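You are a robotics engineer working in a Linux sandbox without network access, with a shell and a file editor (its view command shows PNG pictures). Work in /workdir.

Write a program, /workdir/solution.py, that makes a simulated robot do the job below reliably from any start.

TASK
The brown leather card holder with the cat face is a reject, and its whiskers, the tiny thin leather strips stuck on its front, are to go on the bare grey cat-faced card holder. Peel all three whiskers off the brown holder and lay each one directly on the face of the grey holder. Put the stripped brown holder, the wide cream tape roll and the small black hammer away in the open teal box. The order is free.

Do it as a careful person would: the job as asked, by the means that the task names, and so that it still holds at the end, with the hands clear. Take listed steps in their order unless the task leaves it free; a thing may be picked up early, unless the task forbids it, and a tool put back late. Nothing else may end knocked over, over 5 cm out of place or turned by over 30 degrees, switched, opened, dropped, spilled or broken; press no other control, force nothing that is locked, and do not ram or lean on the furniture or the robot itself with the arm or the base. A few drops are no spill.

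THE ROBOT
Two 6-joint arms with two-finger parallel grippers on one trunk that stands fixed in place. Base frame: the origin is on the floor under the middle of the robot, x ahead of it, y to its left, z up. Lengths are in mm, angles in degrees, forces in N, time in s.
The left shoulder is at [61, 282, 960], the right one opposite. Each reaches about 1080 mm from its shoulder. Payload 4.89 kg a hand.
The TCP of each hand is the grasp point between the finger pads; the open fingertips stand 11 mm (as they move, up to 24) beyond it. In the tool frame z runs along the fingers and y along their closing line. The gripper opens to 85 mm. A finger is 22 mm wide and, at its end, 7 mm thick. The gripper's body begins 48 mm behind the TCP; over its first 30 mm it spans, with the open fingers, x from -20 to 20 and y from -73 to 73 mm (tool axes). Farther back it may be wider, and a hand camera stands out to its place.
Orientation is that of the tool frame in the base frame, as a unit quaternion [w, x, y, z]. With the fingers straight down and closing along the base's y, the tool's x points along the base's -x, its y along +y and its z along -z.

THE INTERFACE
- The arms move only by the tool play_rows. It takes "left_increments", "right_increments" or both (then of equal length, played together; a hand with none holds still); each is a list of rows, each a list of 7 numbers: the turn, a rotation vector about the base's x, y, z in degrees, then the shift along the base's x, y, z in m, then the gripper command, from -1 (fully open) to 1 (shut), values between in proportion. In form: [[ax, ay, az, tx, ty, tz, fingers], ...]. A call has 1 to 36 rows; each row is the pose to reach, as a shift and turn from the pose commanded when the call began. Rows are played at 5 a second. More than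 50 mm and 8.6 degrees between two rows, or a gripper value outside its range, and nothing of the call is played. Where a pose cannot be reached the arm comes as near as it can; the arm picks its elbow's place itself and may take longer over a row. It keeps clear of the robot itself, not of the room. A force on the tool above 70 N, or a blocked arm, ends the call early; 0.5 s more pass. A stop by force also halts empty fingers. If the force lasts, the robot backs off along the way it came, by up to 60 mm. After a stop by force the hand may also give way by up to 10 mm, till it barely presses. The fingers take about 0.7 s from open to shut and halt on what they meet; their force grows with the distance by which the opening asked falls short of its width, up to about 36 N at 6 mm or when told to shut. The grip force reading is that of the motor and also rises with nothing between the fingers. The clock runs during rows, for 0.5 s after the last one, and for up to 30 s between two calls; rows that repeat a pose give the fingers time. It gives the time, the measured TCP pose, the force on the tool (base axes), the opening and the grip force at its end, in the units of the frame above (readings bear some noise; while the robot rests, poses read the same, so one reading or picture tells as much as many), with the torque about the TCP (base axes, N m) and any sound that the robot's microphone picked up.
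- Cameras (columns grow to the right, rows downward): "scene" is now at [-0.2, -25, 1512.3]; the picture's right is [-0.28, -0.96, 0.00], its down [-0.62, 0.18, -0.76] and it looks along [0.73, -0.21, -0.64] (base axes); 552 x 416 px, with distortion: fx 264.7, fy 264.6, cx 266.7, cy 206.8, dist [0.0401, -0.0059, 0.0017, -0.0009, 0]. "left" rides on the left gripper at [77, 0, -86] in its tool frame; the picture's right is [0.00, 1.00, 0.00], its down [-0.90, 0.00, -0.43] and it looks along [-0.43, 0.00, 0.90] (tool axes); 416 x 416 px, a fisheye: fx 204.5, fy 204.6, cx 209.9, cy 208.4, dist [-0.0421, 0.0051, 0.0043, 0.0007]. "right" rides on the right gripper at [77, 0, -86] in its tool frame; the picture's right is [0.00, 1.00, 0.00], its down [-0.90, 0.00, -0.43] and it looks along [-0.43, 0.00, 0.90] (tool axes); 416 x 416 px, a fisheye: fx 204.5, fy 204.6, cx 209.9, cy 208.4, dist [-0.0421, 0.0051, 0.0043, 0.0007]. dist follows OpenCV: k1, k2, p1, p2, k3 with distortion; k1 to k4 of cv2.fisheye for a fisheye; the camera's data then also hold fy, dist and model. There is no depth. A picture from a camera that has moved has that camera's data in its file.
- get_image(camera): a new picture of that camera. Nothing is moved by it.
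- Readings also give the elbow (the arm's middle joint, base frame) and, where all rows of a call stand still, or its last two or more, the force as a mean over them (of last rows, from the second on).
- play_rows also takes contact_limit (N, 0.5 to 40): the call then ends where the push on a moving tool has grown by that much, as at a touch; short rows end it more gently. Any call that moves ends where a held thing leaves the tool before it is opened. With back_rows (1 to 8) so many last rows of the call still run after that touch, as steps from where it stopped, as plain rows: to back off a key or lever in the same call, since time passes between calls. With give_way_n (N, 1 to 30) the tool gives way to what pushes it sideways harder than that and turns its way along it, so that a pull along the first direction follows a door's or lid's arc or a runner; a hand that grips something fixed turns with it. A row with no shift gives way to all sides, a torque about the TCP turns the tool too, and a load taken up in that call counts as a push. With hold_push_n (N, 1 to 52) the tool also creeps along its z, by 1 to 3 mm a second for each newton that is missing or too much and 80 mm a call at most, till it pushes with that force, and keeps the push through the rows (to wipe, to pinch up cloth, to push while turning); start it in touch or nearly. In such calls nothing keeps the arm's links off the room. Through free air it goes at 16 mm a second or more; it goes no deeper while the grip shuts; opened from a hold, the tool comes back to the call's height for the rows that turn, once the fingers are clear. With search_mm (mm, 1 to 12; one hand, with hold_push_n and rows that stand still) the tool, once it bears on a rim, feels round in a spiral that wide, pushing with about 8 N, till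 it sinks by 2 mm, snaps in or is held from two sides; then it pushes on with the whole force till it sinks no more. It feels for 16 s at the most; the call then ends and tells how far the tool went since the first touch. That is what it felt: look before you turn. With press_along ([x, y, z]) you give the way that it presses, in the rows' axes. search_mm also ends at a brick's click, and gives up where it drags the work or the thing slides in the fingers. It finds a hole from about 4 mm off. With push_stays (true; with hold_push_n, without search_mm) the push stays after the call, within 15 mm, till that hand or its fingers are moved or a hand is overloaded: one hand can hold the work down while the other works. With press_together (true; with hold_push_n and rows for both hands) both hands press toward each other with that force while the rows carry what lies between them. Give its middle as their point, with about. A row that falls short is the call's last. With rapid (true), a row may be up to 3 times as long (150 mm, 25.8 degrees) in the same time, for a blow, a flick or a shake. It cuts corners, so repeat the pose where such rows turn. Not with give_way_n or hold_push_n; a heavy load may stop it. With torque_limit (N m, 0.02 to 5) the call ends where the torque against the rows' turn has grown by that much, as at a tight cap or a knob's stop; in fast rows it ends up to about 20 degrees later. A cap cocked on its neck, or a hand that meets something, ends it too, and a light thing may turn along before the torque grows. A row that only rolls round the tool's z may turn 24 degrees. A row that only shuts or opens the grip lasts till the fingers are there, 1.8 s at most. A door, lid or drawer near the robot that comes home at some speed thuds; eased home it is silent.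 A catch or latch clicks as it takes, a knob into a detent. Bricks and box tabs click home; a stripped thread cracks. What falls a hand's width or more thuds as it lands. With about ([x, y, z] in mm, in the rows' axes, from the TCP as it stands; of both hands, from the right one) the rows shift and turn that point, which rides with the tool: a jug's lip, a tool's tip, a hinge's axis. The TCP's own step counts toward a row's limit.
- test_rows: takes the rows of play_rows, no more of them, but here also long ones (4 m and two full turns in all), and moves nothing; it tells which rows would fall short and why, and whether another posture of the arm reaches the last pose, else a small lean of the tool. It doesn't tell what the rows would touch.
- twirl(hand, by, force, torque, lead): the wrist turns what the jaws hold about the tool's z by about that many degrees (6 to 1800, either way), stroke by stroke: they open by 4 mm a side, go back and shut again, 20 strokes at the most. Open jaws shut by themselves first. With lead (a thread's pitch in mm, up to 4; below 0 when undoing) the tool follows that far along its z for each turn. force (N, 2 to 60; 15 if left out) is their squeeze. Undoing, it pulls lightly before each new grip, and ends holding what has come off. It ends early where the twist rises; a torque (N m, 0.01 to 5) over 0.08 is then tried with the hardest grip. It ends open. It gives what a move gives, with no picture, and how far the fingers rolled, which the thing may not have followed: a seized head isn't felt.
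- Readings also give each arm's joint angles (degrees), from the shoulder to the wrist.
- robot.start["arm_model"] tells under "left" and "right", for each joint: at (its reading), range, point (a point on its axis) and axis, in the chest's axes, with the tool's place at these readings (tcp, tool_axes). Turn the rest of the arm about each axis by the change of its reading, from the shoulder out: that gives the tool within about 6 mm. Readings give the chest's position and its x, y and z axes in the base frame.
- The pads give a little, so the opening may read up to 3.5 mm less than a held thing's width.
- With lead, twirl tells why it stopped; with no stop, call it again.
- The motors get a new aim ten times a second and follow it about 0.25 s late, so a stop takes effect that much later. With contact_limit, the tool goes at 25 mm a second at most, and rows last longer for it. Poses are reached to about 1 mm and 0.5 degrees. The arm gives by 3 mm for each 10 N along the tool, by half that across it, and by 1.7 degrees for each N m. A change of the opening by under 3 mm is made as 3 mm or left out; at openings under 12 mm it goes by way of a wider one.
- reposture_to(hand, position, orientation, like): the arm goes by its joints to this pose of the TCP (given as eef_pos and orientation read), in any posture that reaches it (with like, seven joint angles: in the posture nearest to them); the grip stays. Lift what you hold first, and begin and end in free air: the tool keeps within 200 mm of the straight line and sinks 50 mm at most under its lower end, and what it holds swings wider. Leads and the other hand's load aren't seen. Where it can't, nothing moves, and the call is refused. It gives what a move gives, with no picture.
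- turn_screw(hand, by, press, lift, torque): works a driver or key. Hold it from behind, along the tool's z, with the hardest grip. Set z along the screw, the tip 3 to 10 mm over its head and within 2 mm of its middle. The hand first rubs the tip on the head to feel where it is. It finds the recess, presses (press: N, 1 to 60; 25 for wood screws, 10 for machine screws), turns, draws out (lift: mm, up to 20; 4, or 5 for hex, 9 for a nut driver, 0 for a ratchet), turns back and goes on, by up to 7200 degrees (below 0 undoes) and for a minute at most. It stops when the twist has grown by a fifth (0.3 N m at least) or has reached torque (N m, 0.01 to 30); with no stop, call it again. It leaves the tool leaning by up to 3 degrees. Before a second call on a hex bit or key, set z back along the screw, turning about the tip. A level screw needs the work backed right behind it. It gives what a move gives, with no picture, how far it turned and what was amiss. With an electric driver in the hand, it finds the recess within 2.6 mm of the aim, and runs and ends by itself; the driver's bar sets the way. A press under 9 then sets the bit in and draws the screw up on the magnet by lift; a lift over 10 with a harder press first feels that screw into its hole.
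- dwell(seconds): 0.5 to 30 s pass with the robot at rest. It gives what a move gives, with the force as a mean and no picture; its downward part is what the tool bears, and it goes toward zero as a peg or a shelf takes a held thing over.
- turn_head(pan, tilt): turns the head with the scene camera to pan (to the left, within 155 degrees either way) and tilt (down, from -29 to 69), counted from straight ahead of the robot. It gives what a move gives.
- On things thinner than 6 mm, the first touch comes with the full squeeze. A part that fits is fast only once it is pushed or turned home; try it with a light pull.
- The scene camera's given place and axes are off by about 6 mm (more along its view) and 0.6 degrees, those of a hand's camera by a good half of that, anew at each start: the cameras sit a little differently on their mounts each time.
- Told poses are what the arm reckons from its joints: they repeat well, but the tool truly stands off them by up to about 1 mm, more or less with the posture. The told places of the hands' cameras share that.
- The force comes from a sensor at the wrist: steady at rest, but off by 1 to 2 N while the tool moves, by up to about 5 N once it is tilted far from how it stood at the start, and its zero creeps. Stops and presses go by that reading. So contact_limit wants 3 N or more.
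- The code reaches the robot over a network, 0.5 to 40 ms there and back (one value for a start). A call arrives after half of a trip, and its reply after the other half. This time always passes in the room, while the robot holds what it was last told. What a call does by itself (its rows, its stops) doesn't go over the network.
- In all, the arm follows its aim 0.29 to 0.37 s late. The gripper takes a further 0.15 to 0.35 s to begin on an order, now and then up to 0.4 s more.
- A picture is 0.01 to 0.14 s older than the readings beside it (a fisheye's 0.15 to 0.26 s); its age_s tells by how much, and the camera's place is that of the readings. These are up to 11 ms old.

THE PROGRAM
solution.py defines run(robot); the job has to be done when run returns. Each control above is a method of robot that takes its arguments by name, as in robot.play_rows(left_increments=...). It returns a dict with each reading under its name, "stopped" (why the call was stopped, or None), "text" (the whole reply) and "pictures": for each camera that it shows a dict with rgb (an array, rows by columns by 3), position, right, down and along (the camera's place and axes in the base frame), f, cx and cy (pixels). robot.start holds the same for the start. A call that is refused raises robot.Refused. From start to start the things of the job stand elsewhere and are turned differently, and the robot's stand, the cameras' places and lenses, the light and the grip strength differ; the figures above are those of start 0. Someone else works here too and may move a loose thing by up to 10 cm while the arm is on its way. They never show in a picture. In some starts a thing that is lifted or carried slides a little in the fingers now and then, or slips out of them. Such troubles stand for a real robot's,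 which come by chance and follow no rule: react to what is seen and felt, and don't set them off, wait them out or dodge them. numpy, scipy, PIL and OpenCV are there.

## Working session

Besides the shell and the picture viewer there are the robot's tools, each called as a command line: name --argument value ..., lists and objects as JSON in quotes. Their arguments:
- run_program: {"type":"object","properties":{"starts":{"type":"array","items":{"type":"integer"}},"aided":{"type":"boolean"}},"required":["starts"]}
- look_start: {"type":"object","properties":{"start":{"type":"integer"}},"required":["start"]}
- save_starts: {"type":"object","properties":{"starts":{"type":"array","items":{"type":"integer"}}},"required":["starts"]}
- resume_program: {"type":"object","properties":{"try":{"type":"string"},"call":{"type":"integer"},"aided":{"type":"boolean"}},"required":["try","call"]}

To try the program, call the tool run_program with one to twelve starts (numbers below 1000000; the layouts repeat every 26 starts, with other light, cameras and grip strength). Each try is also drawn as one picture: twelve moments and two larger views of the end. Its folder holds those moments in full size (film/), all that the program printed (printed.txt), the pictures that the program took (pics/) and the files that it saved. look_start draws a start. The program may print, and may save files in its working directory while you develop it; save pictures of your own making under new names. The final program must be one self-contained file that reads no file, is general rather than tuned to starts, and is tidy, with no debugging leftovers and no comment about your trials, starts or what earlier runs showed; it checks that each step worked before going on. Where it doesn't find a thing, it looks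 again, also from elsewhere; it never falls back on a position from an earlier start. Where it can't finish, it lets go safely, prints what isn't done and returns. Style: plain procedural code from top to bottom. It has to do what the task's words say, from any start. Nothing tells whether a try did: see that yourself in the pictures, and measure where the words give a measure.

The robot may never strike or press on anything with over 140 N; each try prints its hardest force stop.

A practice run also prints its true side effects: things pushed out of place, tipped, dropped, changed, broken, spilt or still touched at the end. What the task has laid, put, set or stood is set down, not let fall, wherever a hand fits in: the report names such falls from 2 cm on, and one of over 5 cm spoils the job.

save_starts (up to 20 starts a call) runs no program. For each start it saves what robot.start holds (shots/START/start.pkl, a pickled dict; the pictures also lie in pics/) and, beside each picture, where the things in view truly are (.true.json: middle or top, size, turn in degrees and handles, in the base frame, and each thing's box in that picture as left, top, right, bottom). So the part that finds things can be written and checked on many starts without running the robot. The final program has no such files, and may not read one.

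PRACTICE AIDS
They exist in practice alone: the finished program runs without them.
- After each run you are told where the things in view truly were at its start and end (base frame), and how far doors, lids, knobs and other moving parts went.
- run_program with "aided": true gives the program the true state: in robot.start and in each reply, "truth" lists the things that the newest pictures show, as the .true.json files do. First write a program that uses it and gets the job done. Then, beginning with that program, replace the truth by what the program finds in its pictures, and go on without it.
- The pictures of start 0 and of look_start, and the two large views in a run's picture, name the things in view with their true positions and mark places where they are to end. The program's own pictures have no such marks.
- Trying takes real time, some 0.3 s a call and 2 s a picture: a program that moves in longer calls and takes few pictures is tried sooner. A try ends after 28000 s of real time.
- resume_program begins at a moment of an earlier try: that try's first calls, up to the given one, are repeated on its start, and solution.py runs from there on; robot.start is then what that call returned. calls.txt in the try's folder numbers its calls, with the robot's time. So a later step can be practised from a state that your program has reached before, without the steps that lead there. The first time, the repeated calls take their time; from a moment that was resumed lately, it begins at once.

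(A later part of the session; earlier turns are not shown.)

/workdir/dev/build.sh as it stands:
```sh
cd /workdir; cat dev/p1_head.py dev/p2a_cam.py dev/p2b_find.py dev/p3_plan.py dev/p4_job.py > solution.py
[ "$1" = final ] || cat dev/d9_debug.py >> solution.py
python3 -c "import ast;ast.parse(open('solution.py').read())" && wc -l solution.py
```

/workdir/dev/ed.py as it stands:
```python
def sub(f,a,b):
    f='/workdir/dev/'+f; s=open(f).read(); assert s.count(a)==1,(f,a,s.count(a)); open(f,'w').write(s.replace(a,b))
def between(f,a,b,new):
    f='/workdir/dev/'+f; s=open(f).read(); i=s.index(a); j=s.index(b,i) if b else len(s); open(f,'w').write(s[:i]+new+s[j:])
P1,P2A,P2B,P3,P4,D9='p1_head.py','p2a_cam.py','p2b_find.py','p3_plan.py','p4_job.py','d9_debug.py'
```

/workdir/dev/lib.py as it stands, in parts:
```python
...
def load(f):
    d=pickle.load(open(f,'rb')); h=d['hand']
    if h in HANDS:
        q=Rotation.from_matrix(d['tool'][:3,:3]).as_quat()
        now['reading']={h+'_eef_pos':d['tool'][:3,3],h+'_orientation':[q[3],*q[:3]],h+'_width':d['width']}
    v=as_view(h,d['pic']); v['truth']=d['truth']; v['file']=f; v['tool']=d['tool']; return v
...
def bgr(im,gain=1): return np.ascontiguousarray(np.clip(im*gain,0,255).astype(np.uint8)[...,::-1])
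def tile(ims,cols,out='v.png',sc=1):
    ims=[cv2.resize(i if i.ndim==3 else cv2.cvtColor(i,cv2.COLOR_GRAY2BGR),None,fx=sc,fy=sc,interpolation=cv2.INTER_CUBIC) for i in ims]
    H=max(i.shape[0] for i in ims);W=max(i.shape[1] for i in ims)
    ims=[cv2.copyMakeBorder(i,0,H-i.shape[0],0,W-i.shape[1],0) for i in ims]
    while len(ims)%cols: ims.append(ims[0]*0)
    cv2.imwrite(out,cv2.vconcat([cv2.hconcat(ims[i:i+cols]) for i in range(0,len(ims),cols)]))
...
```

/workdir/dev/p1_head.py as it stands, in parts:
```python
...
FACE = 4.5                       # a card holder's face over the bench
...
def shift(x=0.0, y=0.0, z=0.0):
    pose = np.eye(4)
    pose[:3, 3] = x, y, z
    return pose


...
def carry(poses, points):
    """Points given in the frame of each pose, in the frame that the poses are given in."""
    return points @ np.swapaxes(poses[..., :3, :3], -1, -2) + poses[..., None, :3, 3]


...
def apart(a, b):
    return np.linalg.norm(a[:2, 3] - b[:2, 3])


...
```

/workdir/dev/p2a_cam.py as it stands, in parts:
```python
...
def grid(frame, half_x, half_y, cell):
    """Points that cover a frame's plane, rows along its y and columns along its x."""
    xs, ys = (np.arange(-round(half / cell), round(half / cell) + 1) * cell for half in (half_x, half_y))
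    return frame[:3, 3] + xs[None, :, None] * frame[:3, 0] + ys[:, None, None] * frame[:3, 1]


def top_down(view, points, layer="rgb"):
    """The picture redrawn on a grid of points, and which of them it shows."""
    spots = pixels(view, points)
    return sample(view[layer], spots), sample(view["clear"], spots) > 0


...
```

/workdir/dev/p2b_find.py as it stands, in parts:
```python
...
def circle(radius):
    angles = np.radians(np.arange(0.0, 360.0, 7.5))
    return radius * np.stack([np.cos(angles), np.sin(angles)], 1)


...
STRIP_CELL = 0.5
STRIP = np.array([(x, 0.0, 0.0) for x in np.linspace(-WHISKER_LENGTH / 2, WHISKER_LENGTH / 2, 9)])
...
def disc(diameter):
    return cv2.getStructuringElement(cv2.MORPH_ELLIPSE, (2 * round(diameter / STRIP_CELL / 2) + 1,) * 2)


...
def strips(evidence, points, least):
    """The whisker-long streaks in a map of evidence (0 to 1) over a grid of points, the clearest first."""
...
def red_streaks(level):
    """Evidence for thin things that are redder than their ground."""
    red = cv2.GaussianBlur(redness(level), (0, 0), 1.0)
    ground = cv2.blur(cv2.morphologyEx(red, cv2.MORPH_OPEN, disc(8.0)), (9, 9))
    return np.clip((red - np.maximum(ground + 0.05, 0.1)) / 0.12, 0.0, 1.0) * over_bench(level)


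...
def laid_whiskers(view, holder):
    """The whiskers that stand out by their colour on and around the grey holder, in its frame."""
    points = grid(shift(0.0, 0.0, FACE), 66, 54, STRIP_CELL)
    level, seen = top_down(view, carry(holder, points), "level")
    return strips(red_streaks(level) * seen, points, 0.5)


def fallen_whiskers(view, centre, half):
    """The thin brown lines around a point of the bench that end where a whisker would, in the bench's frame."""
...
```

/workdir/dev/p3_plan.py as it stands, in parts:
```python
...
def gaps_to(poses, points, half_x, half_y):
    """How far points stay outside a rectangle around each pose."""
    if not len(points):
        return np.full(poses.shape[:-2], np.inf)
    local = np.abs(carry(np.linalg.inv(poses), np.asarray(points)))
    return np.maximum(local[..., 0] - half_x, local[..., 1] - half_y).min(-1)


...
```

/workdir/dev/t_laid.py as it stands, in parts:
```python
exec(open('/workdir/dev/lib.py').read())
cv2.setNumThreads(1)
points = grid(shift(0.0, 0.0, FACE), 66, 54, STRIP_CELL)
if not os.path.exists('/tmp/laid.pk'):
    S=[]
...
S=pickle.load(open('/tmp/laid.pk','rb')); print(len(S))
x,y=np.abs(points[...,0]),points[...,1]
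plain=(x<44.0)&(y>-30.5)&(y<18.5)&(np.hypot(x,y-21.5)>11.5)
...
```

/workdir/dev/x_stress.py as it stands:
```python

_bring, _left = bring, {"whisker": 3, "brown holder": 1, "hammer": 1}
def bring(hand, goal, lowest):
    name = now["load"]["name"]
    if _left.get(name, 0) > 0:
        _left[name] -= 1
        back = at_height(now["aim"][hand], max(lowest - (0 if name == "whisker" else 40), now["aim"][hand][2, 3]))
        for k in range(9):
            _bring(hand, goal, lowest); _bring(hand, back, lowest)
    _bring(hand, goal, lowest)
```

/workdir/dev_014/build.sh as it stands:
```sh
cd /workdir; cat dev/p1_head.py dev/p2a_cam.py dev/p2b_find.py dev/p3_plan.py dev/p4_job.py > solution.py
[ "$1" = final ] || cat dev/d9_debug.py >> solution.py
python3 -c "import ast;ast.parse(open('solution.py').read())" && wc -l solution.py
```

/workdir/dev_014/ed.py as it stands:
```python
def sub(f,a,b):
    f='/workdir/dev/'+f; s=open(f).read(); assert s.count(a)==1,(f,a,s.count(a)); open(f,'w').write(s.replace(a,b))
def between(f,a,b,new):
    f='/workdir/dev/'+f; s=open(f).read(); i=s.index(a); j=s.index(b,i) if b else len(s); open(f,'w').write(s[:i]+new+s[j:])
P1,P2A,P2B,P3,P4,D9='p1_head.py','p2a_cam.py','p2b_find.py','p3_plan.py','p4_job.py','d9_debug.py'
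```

View /workdir/v.png

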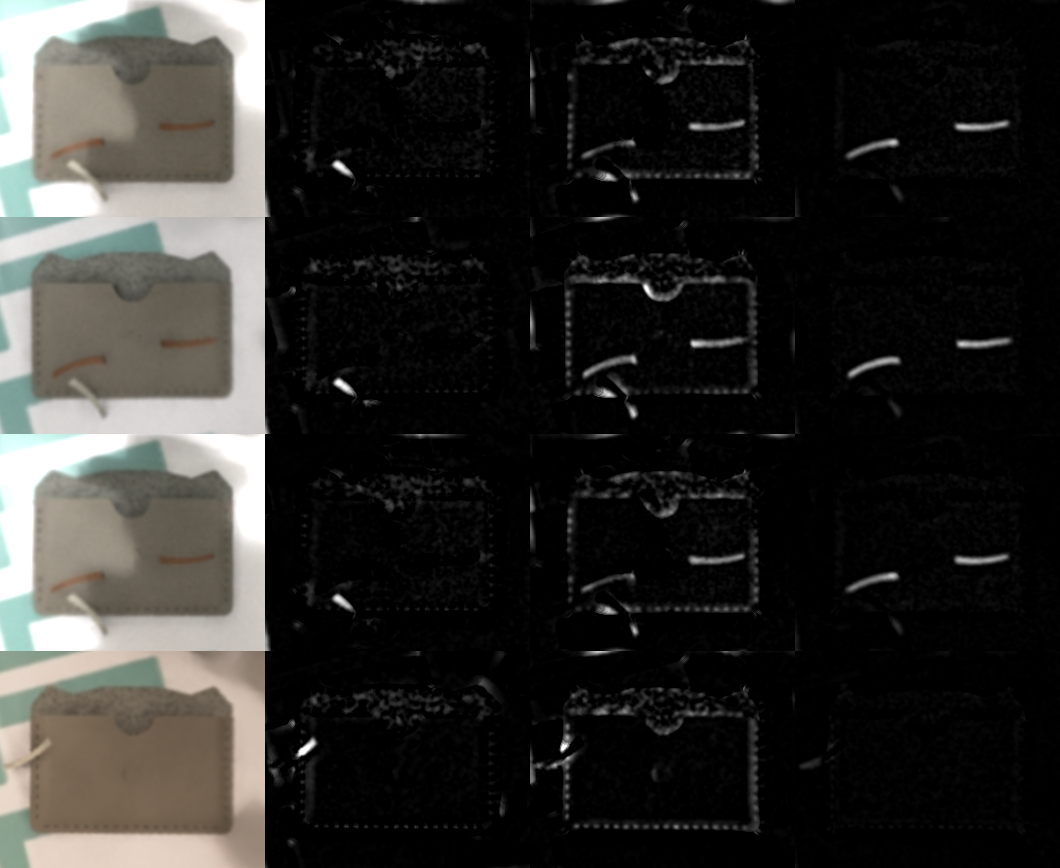

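```bash
cd /workdir; cat > /tmp/e.py <<'EOF'
exec(open('dev/ed.py').read())
between(P2B,'def stuck_whiskers(','''    streaks = []
''','''def face_zones(points):
    """Which points of a holder's frame lie on its pocket, on the part of it without stitches, and off it."""
    x, y = np.abs(points[..., 0]), points[..., 1]
    pocket = (x < 50.0) & (y > -36.5) & (y < 18.5) & (np.hypot(x, y - 21.5) > 11.5)
    beyond = (x > 51.0) | (y < -38.0) | (y > 23.0) | (np.hypot(x, y - 22.5) < 7.0)
    return pocket, pocket & (x < 44.0) & (y > -30.5), beyond


def stuck_whiskers(sightings):
    """The whiskers on the brown holder, in its frame. Brown on brown, they show by their dark flanks alone."""
    points = grid(shift(0.0, -8.0, FACE), 64, 44, STRIP_CELL)
    pocket, plain, beyond = face_zones(points)
''')
between(P2B,'def laid_whiskers(','def fallen_whiskers(','''def laid_whiskers(view, holder):
    """The whiskers on and around the grey holder, in its frame: red, or pale on their backs, or dark on their edges."""
    points = grid(shift(0.0, 0.0, FACE), 66, 54, STRIP_CELL)
    pocket, plain, beyond = face_zones(points)
    level, seen = top_down(view, carry(holder, points), "level")
    smooth = cv2.GaussianBlur(level, (0, 0), 0.7)
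    pale = cv2.morphologyEx(smooth.mean(-1), cv2.MORPH_TOPHAT, disc(6.0))
    dark = cv2.morphologyEx(smooth.mean(-1), cv2.MORPH_BLACKHAT, disc(3.0))
    beige = cv2.morphologyEx(smooth, cv2.MORPH_BLACKHAT, disc(6.0)) @ (-0.6, 0.0, 1.6)
    overturned = np.max([pale * pocket, dark * plain, beige * beyond * (points[..., 1] < 18.5)], 0)
    return strips(np.maximum(red_streaks(level), np.clip((overturned - 0.1) / 0.1, 0.0, 1.0)) * seen, points, 0.5)


''')
EOF
python3 /tmp/e.py; cat > dev/t_laid2.py <<'EOF'
exec(open('/workdir/dev/lib.py').read())
cv2.setNumThreads(1)
points = grid(shift(0.0, 0.0, FACE), 66, 54, STRIP_CELL); plain=face_zones(points)[1]
S=pickle.load(open('/tmp/laid.pk','rb')); ims=[]; D=[]
for f,level,seen in S:
    if '012_start2/' in f: continue
    level=level.astype(np.float32); top_down=lambda *a:(level,seen); a=strips(red_streaks(level)*seen,points,0.5); b=laid_whiskers(None,np.eye(4))
    d=[min(apart(p,q) for q in b) for p in a if b]; D+=d
    if len(a)!=len(b) or max(d+[0])>1.5:
        im=np.exp(level)-6; im=bgr(im*120/np.median(im[plain]))
        for p in b:
            e=((carry(p,STRIP)[[0,-1],:2]-points[0,0,:2])*2).astype(int).tolist()
            for q in e: cv2.circle(im,q,2,(0,0,255),1)
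        im=im[::-1].copy(); cv2.putText(im,f[5:].replace('_start','/')[:10]+' %d>%d'%(len(a),len(b)),(2,14),0,0.45,(0,0,255),1); ims.append(im)
print(len(ims),np.percentile(D,[50,90,99,100])); tile(ims[:24],6,sc=0.9)
EOF
timeout 570 python3 dev/t_laid2.py
```

```text
37 [0.   0.26 1.74 6.96]
```

View /workdir/v.png

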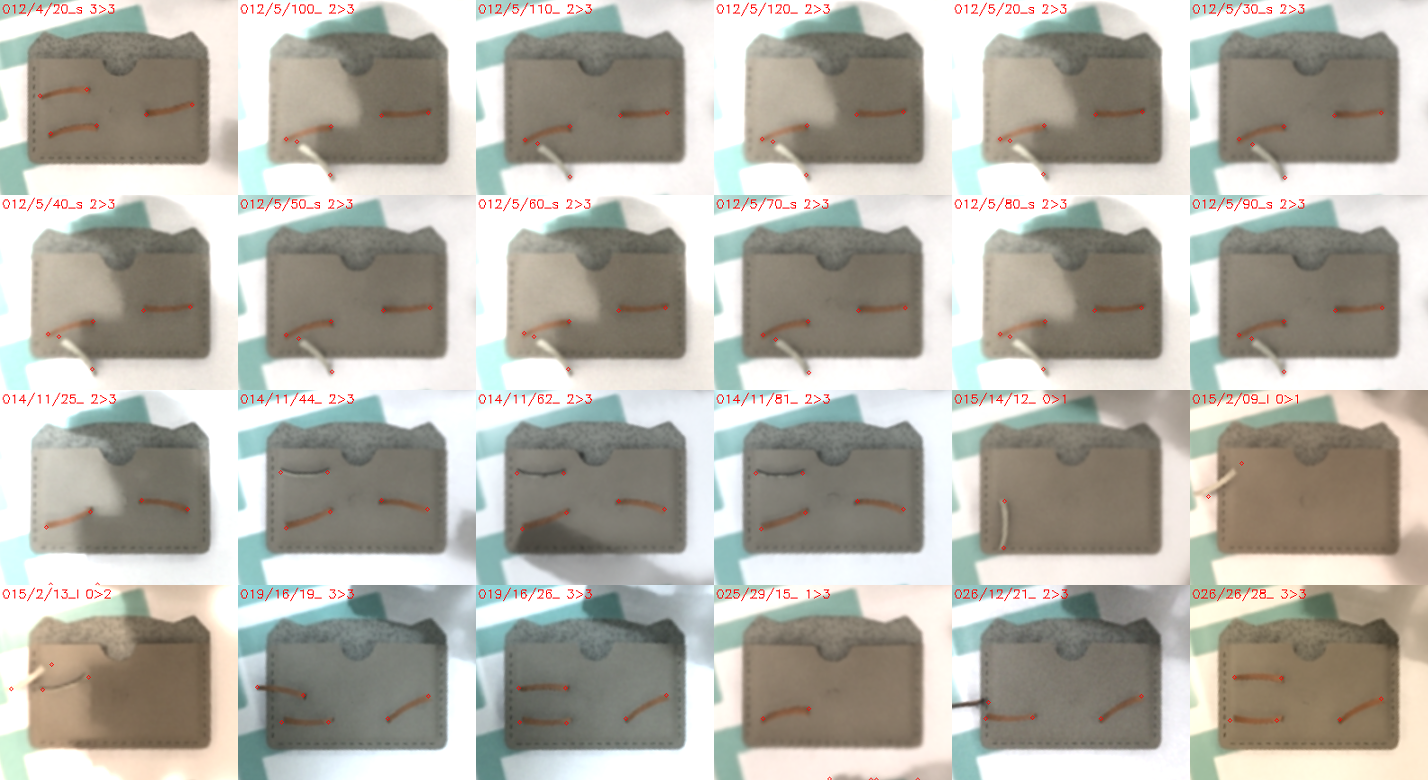

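```bash
cd /workdir; cat > /tmp/e.py <<'EOF'
exec(open('dev/ed.py').read())
sub(P2B,'''    overturned = np.max([pale * pocket, dark * plain, beige * beyond * (points[..., 1] < 18.5)], 0)
''','''    beside = beyond & (np.abs(points[..., 0]) < 68.0) & (np.abs(points[..., 1] + 18.0) < 36.0)
    overturned = np.max([pale * plain, pale * pocket / 2, dark * plain, beige * beside], 0)
''')
sub(P2B,'''    points = grid(shift(0.0, 0.0, FACE), 66, 54, STRIP_CELL)
    pocket''','''    points = grid(shift(0.0, -3.0, FACE), 72, 56, STRIP_CELL)
    pocket''')
sub(P2B,'''    pocket, plain, beyond = face_zones(points)
    streaks''','''    _, plain, beyond = face_zones(points)
    streaks''')
EOF
python3 /tmp/e.py; rm /tmp/laid.pk; sed -i 's/shift(0.0, 0.0, FACE), 66, 54/shift(0.0, -3.0, FACE), 72, 56/' dev/t_laid.py dev/t_laid2.py; sed -i 's/^x,y=np.abs(points/sys.exit()\nx,y=np.abs(points/' dev/t_laid.py; sed -i "s/if '012_start2\/' in f: continue/if '012_start2\/' in f or ('012_start5\/' in f and '\/100' not in f): continue/" dev/t_laid2.py; timeout 200 python3 dev/t_laid.py; timeout 370 python3 dev/t_laid2.py
```

```text
356
22 [0.   0.19 1.14 6.96]
```

View /workdir/v.png

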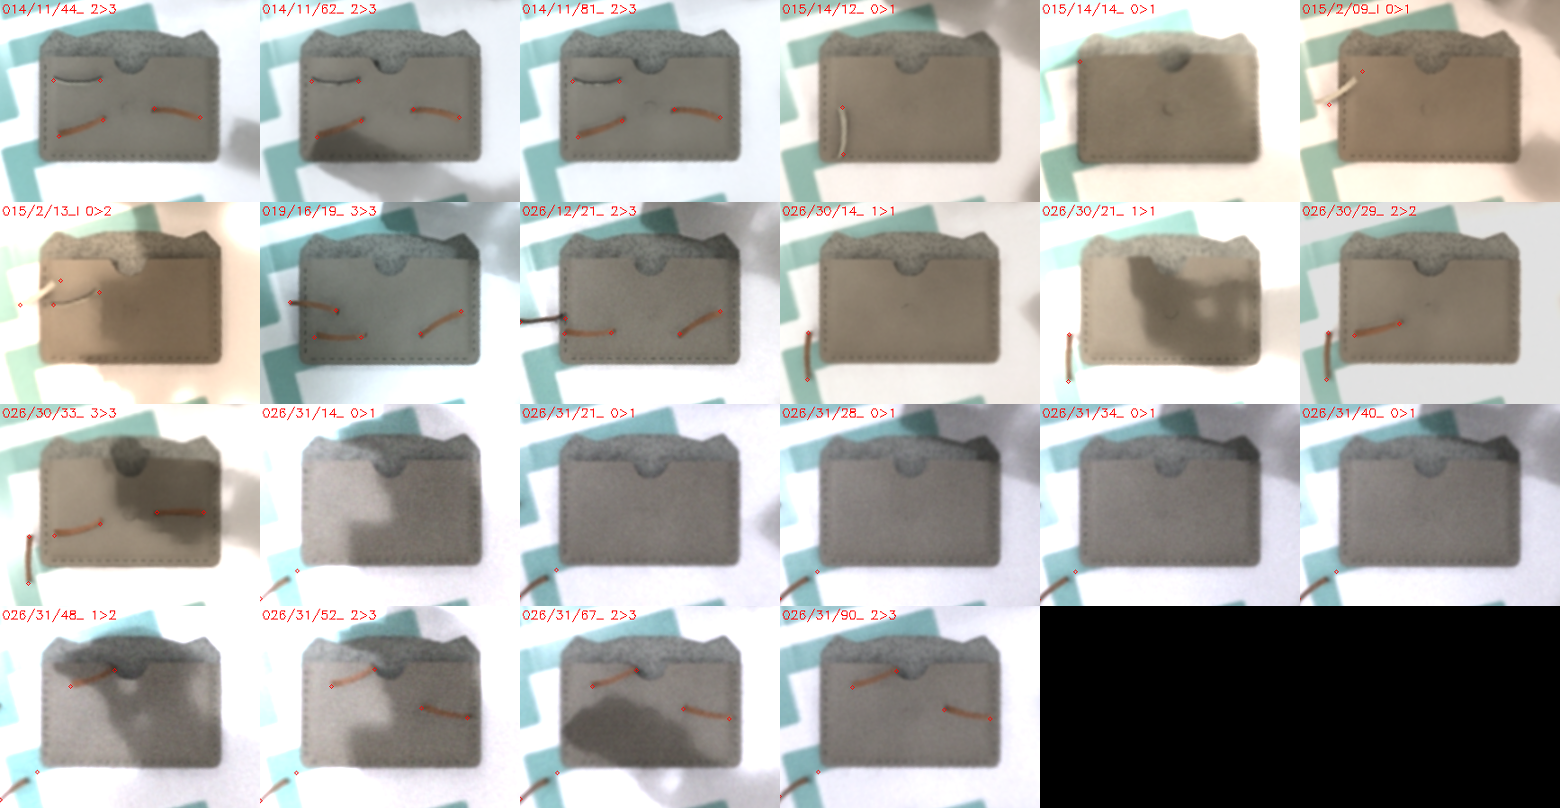

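```bash
cd /workdir; cat > /tmp/e.py <<'EOF'
exec(open('dev/ed.py').read())
between(P2B,'def laid_whiskers(','def fallen_whiskers(','''def laid_whiskers(view, holder):
    """The whiskers that touch the grey holder, in its frame: red, or pale on their backs, or dark on their edges."""
    points = grid(shift(0.0, 0.0, FACE), 82, 68, STRIP_CELL)
    pocket, plain, beyond = face_zones(points)
    level, seen = top_down(view, carry(holder, points), "level")
    smooth = cv2.GaussianBlur(level, (0, 0), 0.7)
    pale = cv2.morphologyEx(smooth.mean(-1), cv2.MORPH_TOPHAT, disc(6.0))
    dark = cv2.morphologyEx(smooth.mean(-1), cv2.MORPH_BLACKHAT, disc(3.0))
    beige = cv2.morphologyEx(smooth, cv2.MORPH_BLACKHAT, disc(6.0)) @ (-0.6, 0.0, 1.6)
    overturned = np.max([pale * plain, 0.7 * pale * pocket, dark * plain, beige * beyond * (points[..., 1] < 18.5)], 0)
    evidence = np.maximum(red_streaks(level), np.clip((overturned - 0.1) / 0.1, 0.0, 1.0)) * seen
    return [whisker for whisker in strips(evidence, points, 0.5)
            if gaps_to(np.eye(4), carry(whisker, STRIP), 48.0, 34.0) < 0.0]


''')
EOF
python3 /tmp/e.py; rm /tmp/laid.pk; sed -i 's/shift(0.0, -3.0, FACE), 72, 56/shift(0.0, 0.0, FACE), 82, 68/' dev/t_laid.py dev/t_laid2.py; sed -i 's/a=strips(red_streaks(level)\*seen,points,0.5)/a=[w for w in strips(red_streaks(level)*seen,points,0.5) if gaps_to(np.eye(4),carry(w,STRIP),48,34)<0]/; s/6,sc=0.9/6,sc=0.7/' dev/t_laid2.py; timeout 100 python3 dev/t_laid.py; timeout 470 python3 dev/t_laid2.py
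```

```text
356
8 [0.   0.19 0.74 2.57]
```

View /workdir/v.png

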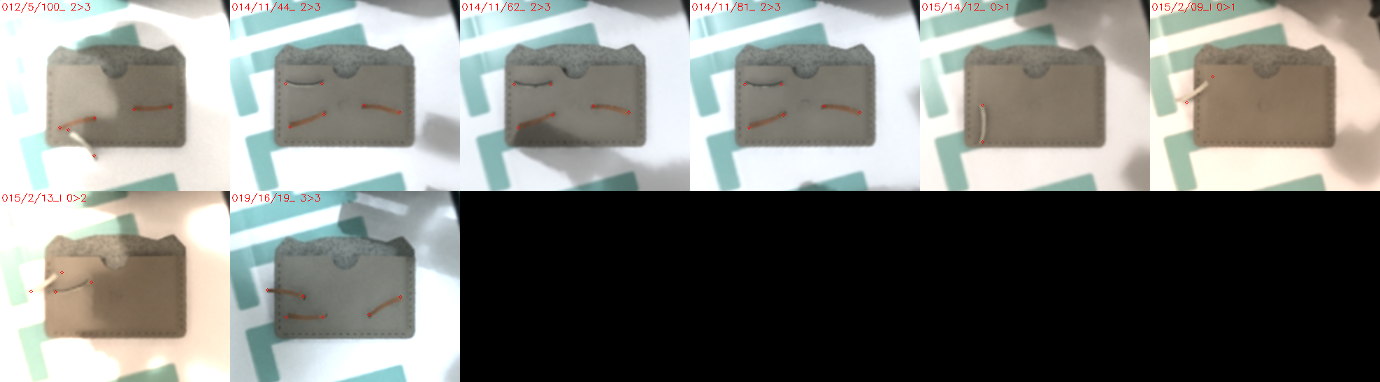

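```bash
cd /workdir; sh dev/build.sh; cat dev/x_stress.py >> solution.py
```

```text
1456 solution.py
```

run_program --starts '[30,31,36,16,17,11]' --aided true

```text
start 30: the program ran to its end; ended at 524 s after 230 calls; force stops 0; side effects: none; picture: runs/028_start30/film.png
truly, at the start (base frame, mm): cat card holder middle [720.0, -84.0, 753.0], turned -59.0 degrees; brown cat holder middle [609.0, 43.0, 753.0], turned -45.0 degrees; double-sided tape roll middle [773.0, 72.0, 762.0], turned -45.0 degrees; small hammer middle [944.0, -326.0, 758.0], turned -111.0 degrees; leather offcut middle [498.0, 167.0, 752.0], turned -45.0 degrees; leather offcut middle [483.0, 166.0, 752.0], turned -45.0 degrees; leather offcut middle [457.0, 209.0, 751.0], turned -45.0 degrees; leather offcut middle [487.0, 150.0, 752.0], turned -45.0 degrees; leather offcut middle [445.0, 174.0, 751.0], turned -45.0 degrees; leather offcut middle [463.0, 152.0, 750.0], turned -45.0 degrees; tape liner scrap middle [425.0, 190.0, 752.0], turned -45.0 degrees; leather offcut middle [424.0, 200.0, 751.0], turned -45.0 degrees; thread wisp middle [424.0, 181.0, 750.0], turned -45.0 degrees; folded leather liner sheet middle [684.0, 307.0, 759.0], its own corners [[446.0, 333.0, 758.0], [448.0, 330.0, 757.0], [664.0, 545.0, 757.0], [661.0, 548.0, 759.0]], 52% lying open; folded faux leather middle [697.0, 302.0, 758.0], its own corners [[565.0, 222.0, 761.0], [447.0, 328.0, 754.0], [664.0, 545.0, 755.0], [661.0, 548.0, 761.0]], 59% lying open; faux leather sheet middle [695.0, 307.0, 753.0], its own corners [[462.0, 338.0, 753.0], [722.0, 65.0, 753.0], [928.0, 281.0, 753.0], [667.0, 542.0, 753.0]], 100% lying open
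truly, at the end (base frame, mm): cat card holder middle [720.0, -84.0, 753.0], turned -59.0 degrees; brown cat holder middle [878.0, -44.0, 757.0], turned -44.0 degrees; double-sided tape roll middle [846.0, -44.0, 767.0], turned 73.0 degrees; small hammer middle [887.0, -45.0, 806.0], turned 1.0 degrees
truly, parts that move: table drawer slides from 0 (shut) to 280 (open) mm: 0 at the start, 0 to 0 on the way, 0 at the end; rivet press ram slides from 0 (shut) to 26 (open) mm: -0 at the start, -0 to -0 on the way, -0 at the end
Trying again: stopped in row 5 (right hand): the held thing left the tool; the commanded pose is now the measured one
Trying again: stopped in row 8 (right hand): the held thing left the tool; the commanded pose is now the measured one
Trying again: stopped in row 12 (right hand): the held thing left the tool; the commanded pose is now the measured one
end 524 s

start 31: the program ran to its end; ended at 709 s after 322 calls; force stops 0; side effects: none; picture: runs/028_start31/film.png
truly, at the start (base frame, mm): cat card holder middle [756.0, -48.0, 753.0], turned -59.0 degrees; brown cat holder middle [644.0, 79.0, 753.0], turned -45.0 degrees; double-sided tape roll middle [809.0, 108.0, 762.0], turned -45.0 degrees; small hammer middle [941.0, -238.0, 758.0], turned 177.0 degrees; leather offcut middle [537.0, 214.0, 751.0], turned -45.0 degrees; leather offcut middle [534.0, 203.0, 752.0], turned -45.0 degrees; leather offcut middle [522.0, 185.0, 752.0], turned -45.0 degrees; leather offcut middle [518.0, 201.0, 752.0], turned -45.0 degrees; folded leather liner sheet middle [719.0, 343.0, 759.0], its own corners [[481.0, 369.0, 758.0], [483.0, 365.0, 757.0], [699.0, 581.0, 757.0], [696.0, 584.0, 759.0]], 52% lying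 open; leather offcut middle [498.0, 188.0, 750.0], turned -45.0 degrees; folded faux leather middle [732.0, 338.0, 758.0], its own corners [[600.0, 258.0, 761.0], [482.0, 364.0, 754.0], [699.0, 581.0, 755.0], [696.0, 584.0, 761.0]], 59% lying open; leather offcut middle [492.0, 245.0, 751.0], turned -45.0 degrees; faux leather sheet middle [730.0, 342.0, 753.0], its own corners [[497.0, 373.0, 753.0], [757.0, 101.0, 753.0], [964.0, 317.0, 753.0], [702.0, 578.0, 753.0]], 100% lying open; leather offcut middle [481.0, 209.0, 751.0], turned -45.0 degrees; faux leather sheet middle [731.0, 341.0, 751.0], its own corners [[498.0, 374.0, 751.0], [757.0, 97.0, 751.0], [965.0, 315.0, 751.0], [702.0, 578.0, 751.0]], 100% lying open; tape liner scrap middle [474.0, 214.0, 752.0], turned -44.0 degrees
truly, at the end (base frame, mm): crooked brown whisker middle [759.0, -78.0, 756.0], turned -29.0 degrees; cat card holder middle [756.0, -49.0, 753.0], turned -59.0 degrees; brown cat holder middle [802.0, 2.0, 789.0], turned -125.0 degrees; gift box top [908.0, -11.0, 754.0], turned -45.0 degrees; double-sided tape roll middle [912.0, 12.0, 763.0], turned -71.0 degrees; small hammer middle [909.0, -1.0, 797.0], turned 90.0 degrees
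truly, parts that move: table drawer slides from 0 (shut) to 280 (open) mm: 0 at the start, 0 to 0 on the way, 0 at the end; burnishing wheel turns from 0 (shut) to 360 (open) degrees: -0 at the start, -0 to -0 on the way, -0 at the end; rivet press lever turns from 0 (shut) to 55 (open) degrees: -0 at the start, -0 to -0 on the way, -0 at the end; rivet press ram slides from 0 (shut) to 26 (open) mm: -0 at the start, -0 to -0 on the way, -0 at the end
Trying again: stopped in row 8 (right hand): the held thing left the tool; the commanded pose is now the measured one
Trying again: stopped in row 7 (right hand): the held thing left the tool; the commanded pose is now the measured one
Trying again: stopped in row 18 (right hand): the held thing left the tool; the commanded pose is now the measured one
Trying again: stopped in row 15 (right hand): the held thing left the tool; the commanded pose is now the measured one
Not done: putting the brown holder away (the brown holder is nowhere to be seen)
end 709 s

start 36: the program ran to its end; ended at 174 s after 76 calls; force stops 0; side effects: none; picture: runs/028_start36/film.png
truly, at the start (base frame, mm): cat card holder middle [650.0, 58.0, 753.0], turned -59.0 degrees; brown cat holder middle [538.0, 185.0, 753.0], turned -45.0 degrees; double-sided tape roll middle [702.0, 214.0, 762.0], turned -45.0 degrees; small hammer middle [802.0, -140.0, 758.0], turned -144.0 degrees; folded leather liner sheet middle [613.0, 449.0, 759.0], its own corners [[375.0, 475.0, 758.0], [377.0, 471.0, 757.0], [593.0, 687.0, 757.0], [590.0, 690.0, 759.0]], 52% lying open; folded faux leather middle [626.0, 444.0, 758.0], its own corners [[494.0, 364.0, 761.0], [376.0, 470.0, 754.0], [593.0, 687.0, 755.0], [590.0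, 690.0, 761.0]], 59% lying open; faux leather sheet middle [624.0, 448.0, 753.0], its own corners [[391.0, 479.0, 753.0], [651.0, 207.0, 753.0], [857.0, 423.0, 753.0], [596.0, 684.0, 753.0]], 100% lying open; faux leather sheet middle [624.0, 447.0, 751.0], its own corners [[392.0, 480.0, 751.0], [651.0, 203.0, 751.0], [859.0, 421.0, 751.0], [596.0, 684.0, 751.0]], 100% lying open; leather offcut middle [431.0, 320.0, 751.0], turned -45.0 degrees; leather offcut middle [428.0, 309.0, 752.0], turned -45.0 degrees; leather offcut middle [412.0, 307.0, 752.0], turned -45.0 degrees; leather offcut middle [416.0, 291.0, 752.0], turned -45.0 degrees; leather offcut middle [386.0, 351.0, 751.0], turned -45.0 degrees; leather offcut middle [392.0, 294.0, 750.0], turned -45.0 degrees; leather offcut middle [375.0, 315.0, 751.0], turned -45.0 degrees; thread wisp middle [353.0, 322.0, 750.0], turned -45.0 degrees
truly, at the end (base frame, mm): cat card holder middle [650.0, 58.0, 753.0], turned -59.0 degrees; brown cat holder middle [538.0, 185.0, 753.0], turned -45.0 degrees; double-sided tape roll middle [702.0, 214.0, 762.0], turned -45.0 degrees; small hammer middle [802.0, -140.0, 758.0], turned -144.0 degrees; folded leather liner sheet middle [613.0, 449.0, 759.0], its own corners [[375.0, 475.0, 758.0], [377.0, 471.0, 757.0], [593.0, 687.0, 757.0], [590.0, 690.0, 759.0]], 52% lying open; folded faux leather middle [626.0, 444.0, 758.0], its own corners [[494.0, 364.0, 761.0], [376.0, 470.0, 754.0], [593.0, 687.0, 755.0], [590.0, 690.0, 761.0]], 59% lying open; faux leather sheet middle [624.0, 448.0, 753.0], its own corners [[391.0, 479.0, 753.0], [651.0, 207.0, 753.0], [857.0, 423.0, 753.0], [596.0, 684.0, 753.0]], 100% lying open; faux leather sheet middle [624.0,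 447.0, 751.0], its own corners [[392.0, 480.0, 751.0], [651.0, 203.0, 751.0], [859.0, 421.0, 751.0], [596.0, 684.0, 751.0]], 100% lying open; leather offcut middle [386.0, 351.0, 751.0], turned -45.0 degrees
truly, parts that move: table drawer slides from 0 (shut) to 280 (open) mm: 0 at the start, 0 to 0 on the way, 0 at the end; rivet press ram slides from 0 (shut) to 26 (open) mm: -0 at the start, -0 to -0 on the way, -0 at the end; rivet press lever turns from 0 (shut) to 55 (open) degrees: -0 at the start, -0 to -0 on the way, -0 at the end; burnishing wheel turns from 0 (shut) to 360 (open) degrees: -0 at the start, -0 to -0 on the way, -0 at the end
Not done: the whole job (the grey holder is nowhere to be seen)
end 174 s

start 16: the program ran to its end; ended at 747 s after 320 calls; force stops 0; side effects: none; picture: runs/028_start16/film.png
truly, at the start (base frame, mm): cat card holder middle [650.0, 57.0, 753.0], turned -59.0 degrees; brown cat holder middle [538.0, 185.0, 753.0], turned -45.0 degrees; double-sided tape roll middle [703.0, 214.0, 762.0], turned -45.0 degrees; small hammer middle [824.0, -154.0, 758.0], turned -91.0 degrees; folded leather liner sheet middle [614.0, 449.0, 759.0], its own corners [[375.0, 475.0, 758.0], [377.0, 471.0, 757.0], [593.0, 687.0, 757.0], [591.0, 689.0, 759.0]], 52% lying open; folded faux leather middle [626.0, 444.0, 758.0], its own corners [[494.0, 364.0, 761.0], [376.0, 470.0, 754.0], [593.0, 687.0, 755.0], [590.0, 689.0, 761.0]], 59% lying open; faux leather sheet middle [624.0, 448.0, 753.0], its own corners [[391.0, 479.0, 753.0], [651.0, 207.0, 753.0], [858.0, 422.0, 753.0], [596.0, 684.0, 753.0]], 100% lying open; faux leather sheet middle [625.0, 447.0, 751.0], its own corners [[392.0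, 480.0, 751.0], [651.0, 203.0, 751.0], [859.0, 420.0, 751.0], [596.0, 684.0, 751.0]], 100% lying open; leather offcut middle [428.0, 309.0, 752.0], turned -45.0 degrees; leather offcut middle [412.0, 307.0, 752.0], turned -45.0 degrees; leather offcut middle [416.0, 291.0, 752.0], turned -45.0 degrees; leather offcut middle [386.0, 351.0, 751.0], turned -45.0 degrees; leather offcut middle [392.0, 294.0, 750.0], turned -45.0 degrees; leather offcut middle [375.0, 315.0, 751.0], turned -45.0 degrees; leather offcut middle [353.0, 342.0, 751.0], turned -45.0 degrees; tape liner scrap middle [355.0, 331.0, 752.0], turned -45.0 degrees
truly, at the end (base frame, mm): cat card holder middle [649.0, 58.0, 753.0], turned -58.0 degrees; brown whisker middle [639.0, 82.0, 756.0], turned -73.0 degrees; brown cat holder middle [814.0, 106.0, 787.0], turned -124.0 degrees; double-sided tape roll middle [777.0, 94.0, 763.0], turned -72.0 degrees; small hammer middle [818.0, 94.0, 804.0], turned 0.0 degrees; folded leather liner sheet middle [614.0, 449.0, 758.0], its own corners [[375.0, 475.0, 758.0], [377.0, 471.0, 757.0], [593.0, 687.0, 757.0], [591.0, 689.0, 759.0]], 52% lying open; folded faux leather middle [626.0, 443.0, 758.0], its own corners [[494.0, 363.0, 761.0], [376.0, 470.0, 754.0], [593.0, 687.0, 755.0], [591.0, 689.0, 761.0]], 59% lying open; faux leather sheet middle [624.0, 448.0, 753.0], its own corners [[391.0, 479.0, 753.0], [651.0, 207.0, 753.0], [858.0, 422.0, 753.0], [596.0, 684.0, 753.0]], 100% lying open; faux leather sheet middle [625.0, 447.0, 751.0], its own corners [[392.0, 480.0, 751.0], [651.0, 203.0, 751.0], [859.0, 420.0, 751.0], [596.0, 684.0, 751.0]], 100% lying open; leather offcut middle [431.0, 320.0, 751.0], turned -45.0 degrees; leather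 offcut middle [386.0, 351.0, 751.0], turned -45.0 degrees
truly, parts that move: table drawer slides from 0 (shut) to 280 (open) mm: 0 at the start, 0 to 0 on the way, 0 at the end
Trying again: stopped in row 10 (right hand): the held thing left the tool; the commanded pose is now the measured one
Trying again: stopped in row 7 (left hand): the held thing left the tool; the commanded pose is now the measured one
Trying again: the brown holder is not between the fingers
Trying again: stopped in row 9 (right hand): the held thing left the tool; the commanded pose is now the measured one
end 747 s

start 17: the program ran to its end; ended at 499 s after 229 calls; force stops 0; side effects: none; picture: runs/028_start17/film.png
truly, at the start (base frame, mm): cat card holder middle [650.0, 57.0, 753.0], turned -59.0 degrees; brown cat holder middle [538.0, 185.0, 753.0], turned -45.0 degrees; double-sided tape roll middle [703.0, 214.0, 762.0], turned -45.0 degrees; small hammer middle [818.0, -136.0, 758.0], turned -5.0 degrees; folded leather liner sheet middle [614.0, 449.0, 759.0], its own corners [[375.0, 475.0, 758.0], [377.0, 471.0, 757.0], [593.0, 687.0, 757.0], [591.0, 689.0, 759.0]], 52% lying open; folded faux leather middle [626.0, 444.0, 758.0], its own corners [[494.0, 364.0, 761.0], [376.0, 470.0, 754.0], [593.0, 687.0, 755.0], [590.0, 689.0, 761.0]], 59% lying open; faux leather sheet middle [624.0, 448.0, 753.0], its own corners [[391.0, 479.0, 753.0], [651.0, 207.0, 753.0], [858.0, 422.0, 753.0], [596.0, 684.0, 753.0]], 100% lying open; faux leather sheet middle [625.0, 447.0, 751.0], its own corners [[392.0, 480.0, 751.0], [651.0, 203.0, 751.0], [859.0, 420.0, 751.0], [596.0, 684.0, 751.0]], 100% lying open; leather offcut middle [428.0,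 309.0, 752.0], turned -45.0 degrees; leather offcut middle [412.0, 307.0, 752.0], turned -45.0 degrees; leather offcut middle [416.0, 291.0, 752.0], turned -45.0 degrees; leather offcut middle [386.0, 351.0, 751.0], turned -45.0 degrees; leather offcut middle [392.0, 294.0, 750.0], turned -45.0 degrees; leather offcut middle [375.0, 315.0, 751.0], turned -45.0 degrees; thread wisp middle [353.0, 322.0, 750.0], turned -45.0 degrees; tape liner scrap middle [355.0, 331.0, 752.0], turned -45.0 degrees
truly, at the end (base frame, mm): crooked brown whisker middle [651.0, 27.0, 756.0], turned -29.0 degrees; cat card holder middle [650.0, 57.0, 753.0], turned -59.0 degrees; brown whisker middle [635.0, 80.0, 756.0], turned -73.0 degrees; brown whisker middle [618.0, 71.0, 756.0], turned 106.0 degrees; brown cat holder middle [808.0, 115.0, 757.0], turned -45.0 degrees; gift box top [803.0, 95.0, 754.0], turned -45.0 degrees; double-sided tape roll middle [791.0, 94.0, 768.0], turned -72.0 degrees; small hammer middle [816.0, 93.0, 816.0], turned 2.0 degrees; folded leather liner sheet middle [614.0, 449.0, 758.0], its own corners [[375.0, 475.0, 758.0], [377.0, 471.0, 757.0], [593.0, 687.0, 757.0], [591.0, 689.0, 759.0]], 52% lying open; folded faux leather middle [626.0, 444.0, 758.0], its own corners [[494.0, 364.0, 761.0], [376.0, 470.0, 754.0], [593.0, 687.0, 755.0], [590.0, 689.0, 761.0]], 59% lying open; faux leather sheet middle [624.0, 448.0, 753.0], its own corners [[391.0, 479.0, 753.0], [651.0, 207.0, 753.0], [858.0, 422.0, 753.0], [596.0, 684.0, 753.0]], 100% lying open; faux leather sheet middle [625.0, 447.0, 751.0], its own corners [[392.0, 480.0, 751.0], [651.0, 203.0, 751.0], [859.0, 420.0, 751.0], [596.0, 684.0, 751.0]], 100% lying open; leather offcut middle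 [386.0, 351.0, 751.0], turned -45.0 degrees
truly, parts that move: table drawer slides from 0 (shut) to 280 (open) mm: 0 at the start, 0 to 0 on the way, 0 at the end
Trying again: stopped in row 10 (right hand): the held thing left the tool; the commanded pose is now the measured one
Trying again: stopped in row 14 (left hand): the held thing left the tool; the commanded pose is now the measured one
end 499 s

start 11: the program ran to its end; ended at 525 s after 235 calls; force stops 0; side effects: none; picture: runs/028_start11/film.png
truly, at the start (base frame, mm): cat card holder middle [756.0, -49.0, 753.0], turned -59.0 degrees; brown cat holder middle [645.0, 79.0, 753.0], turned -45.0 degrees; double-sided tape roll middle [809.0, 108.0, 762.0], turned -45.0 degrees; small hammer middle [963.0, -214.0, 758.0], turned -68.0 degrees; leather offcut middle [534.0, 203.0, 752.0], turned -45.0 degrees; tape liner scrap middle [461.0, 225.0, 752.0], turned -45.0 degrees; leather offcut middle [518.0, 201.0, 752.0], turned -45.0 degrees; leather offcut middle [481.0, 209.0, 751.0], turned -45.0 degrees; thread wisp middle [459.0, 216.0, 750.0], turned -45.0 degrees; leather offcut middle [498.0, 188.0, 750.0], turned -45.0 degrees; folded leather liner sheet middle [720.0, 343.0, 759.0], its own corners [[481.0, 368.0, 758.0], [483.0, 365.0, 757.0], [699.0, 581.0, 757.0], [697.0, 583.0, 759.0]], 52% lying open; folded faux leather middle [732.0, 338.0, 758.0], its own corners [[600.0, 258.0, 761.0], [482.0, 364.0, 754.0], [699.0, 581.0, 755.0], [697.0, 583.0, 761.0]], 59% lying open; faux leather sheet middle [730.0, 342.0, 753.0], its own corners [[498.0, 373.0, 753.0], [757.0, 101.0, 753.0], [964.0, 316.0, 753.0], [702.0, 578.0, 753.0]], 100% lying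 open; faux leather sheet middle [731.0, 341.0, 751.0], its own corners [[498.0, 374.0, 751.0], [757.0, 97.0, 751.0], [966.0, 314.0, 751.0], [702.0, 578.0, 751.0]], 100% lying open
truly, at the end (base frame, mm): crooked brown whisker middle [758.0, -77.0, 756.0], turned -29.0 degrees; cat card holder middle [756.0, -49.0, 753.0], turned -59.0 degrees; brown whisker middle [766.0, -44.0, 754.0], turned 164.0 degrees; brown cat holder middle [901.0, 1.0, 757.0], turned -124.0 degrees; gift box top [907.0, -11.0, 754.0], turned -46.0 degrees; double-sided tape roll middle [927.0, -5.0, 769.0], turned -72.0 degrees; small hammer middle [916.0, -12.0, 802.0], turned 0.0 degrees
truly, parts that move: table drawer slides from 0 (shut) to 280 (open) mm: 0 at the start, 0 to 0 on the way, 0 at the end
Trying again: stopped in row 7 (right hand): the held thing left the tool; the commanded pose is now the measured one
Trying again: stopped in row 19 (right hand): the held thing left the tool; the commanded pose is now the measured one
Trying again: stopped in row 13 (right hand): the held thing left the tool; the commanded pose is now the measured one
Trying again: the hammer was moved
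end 525 s
```

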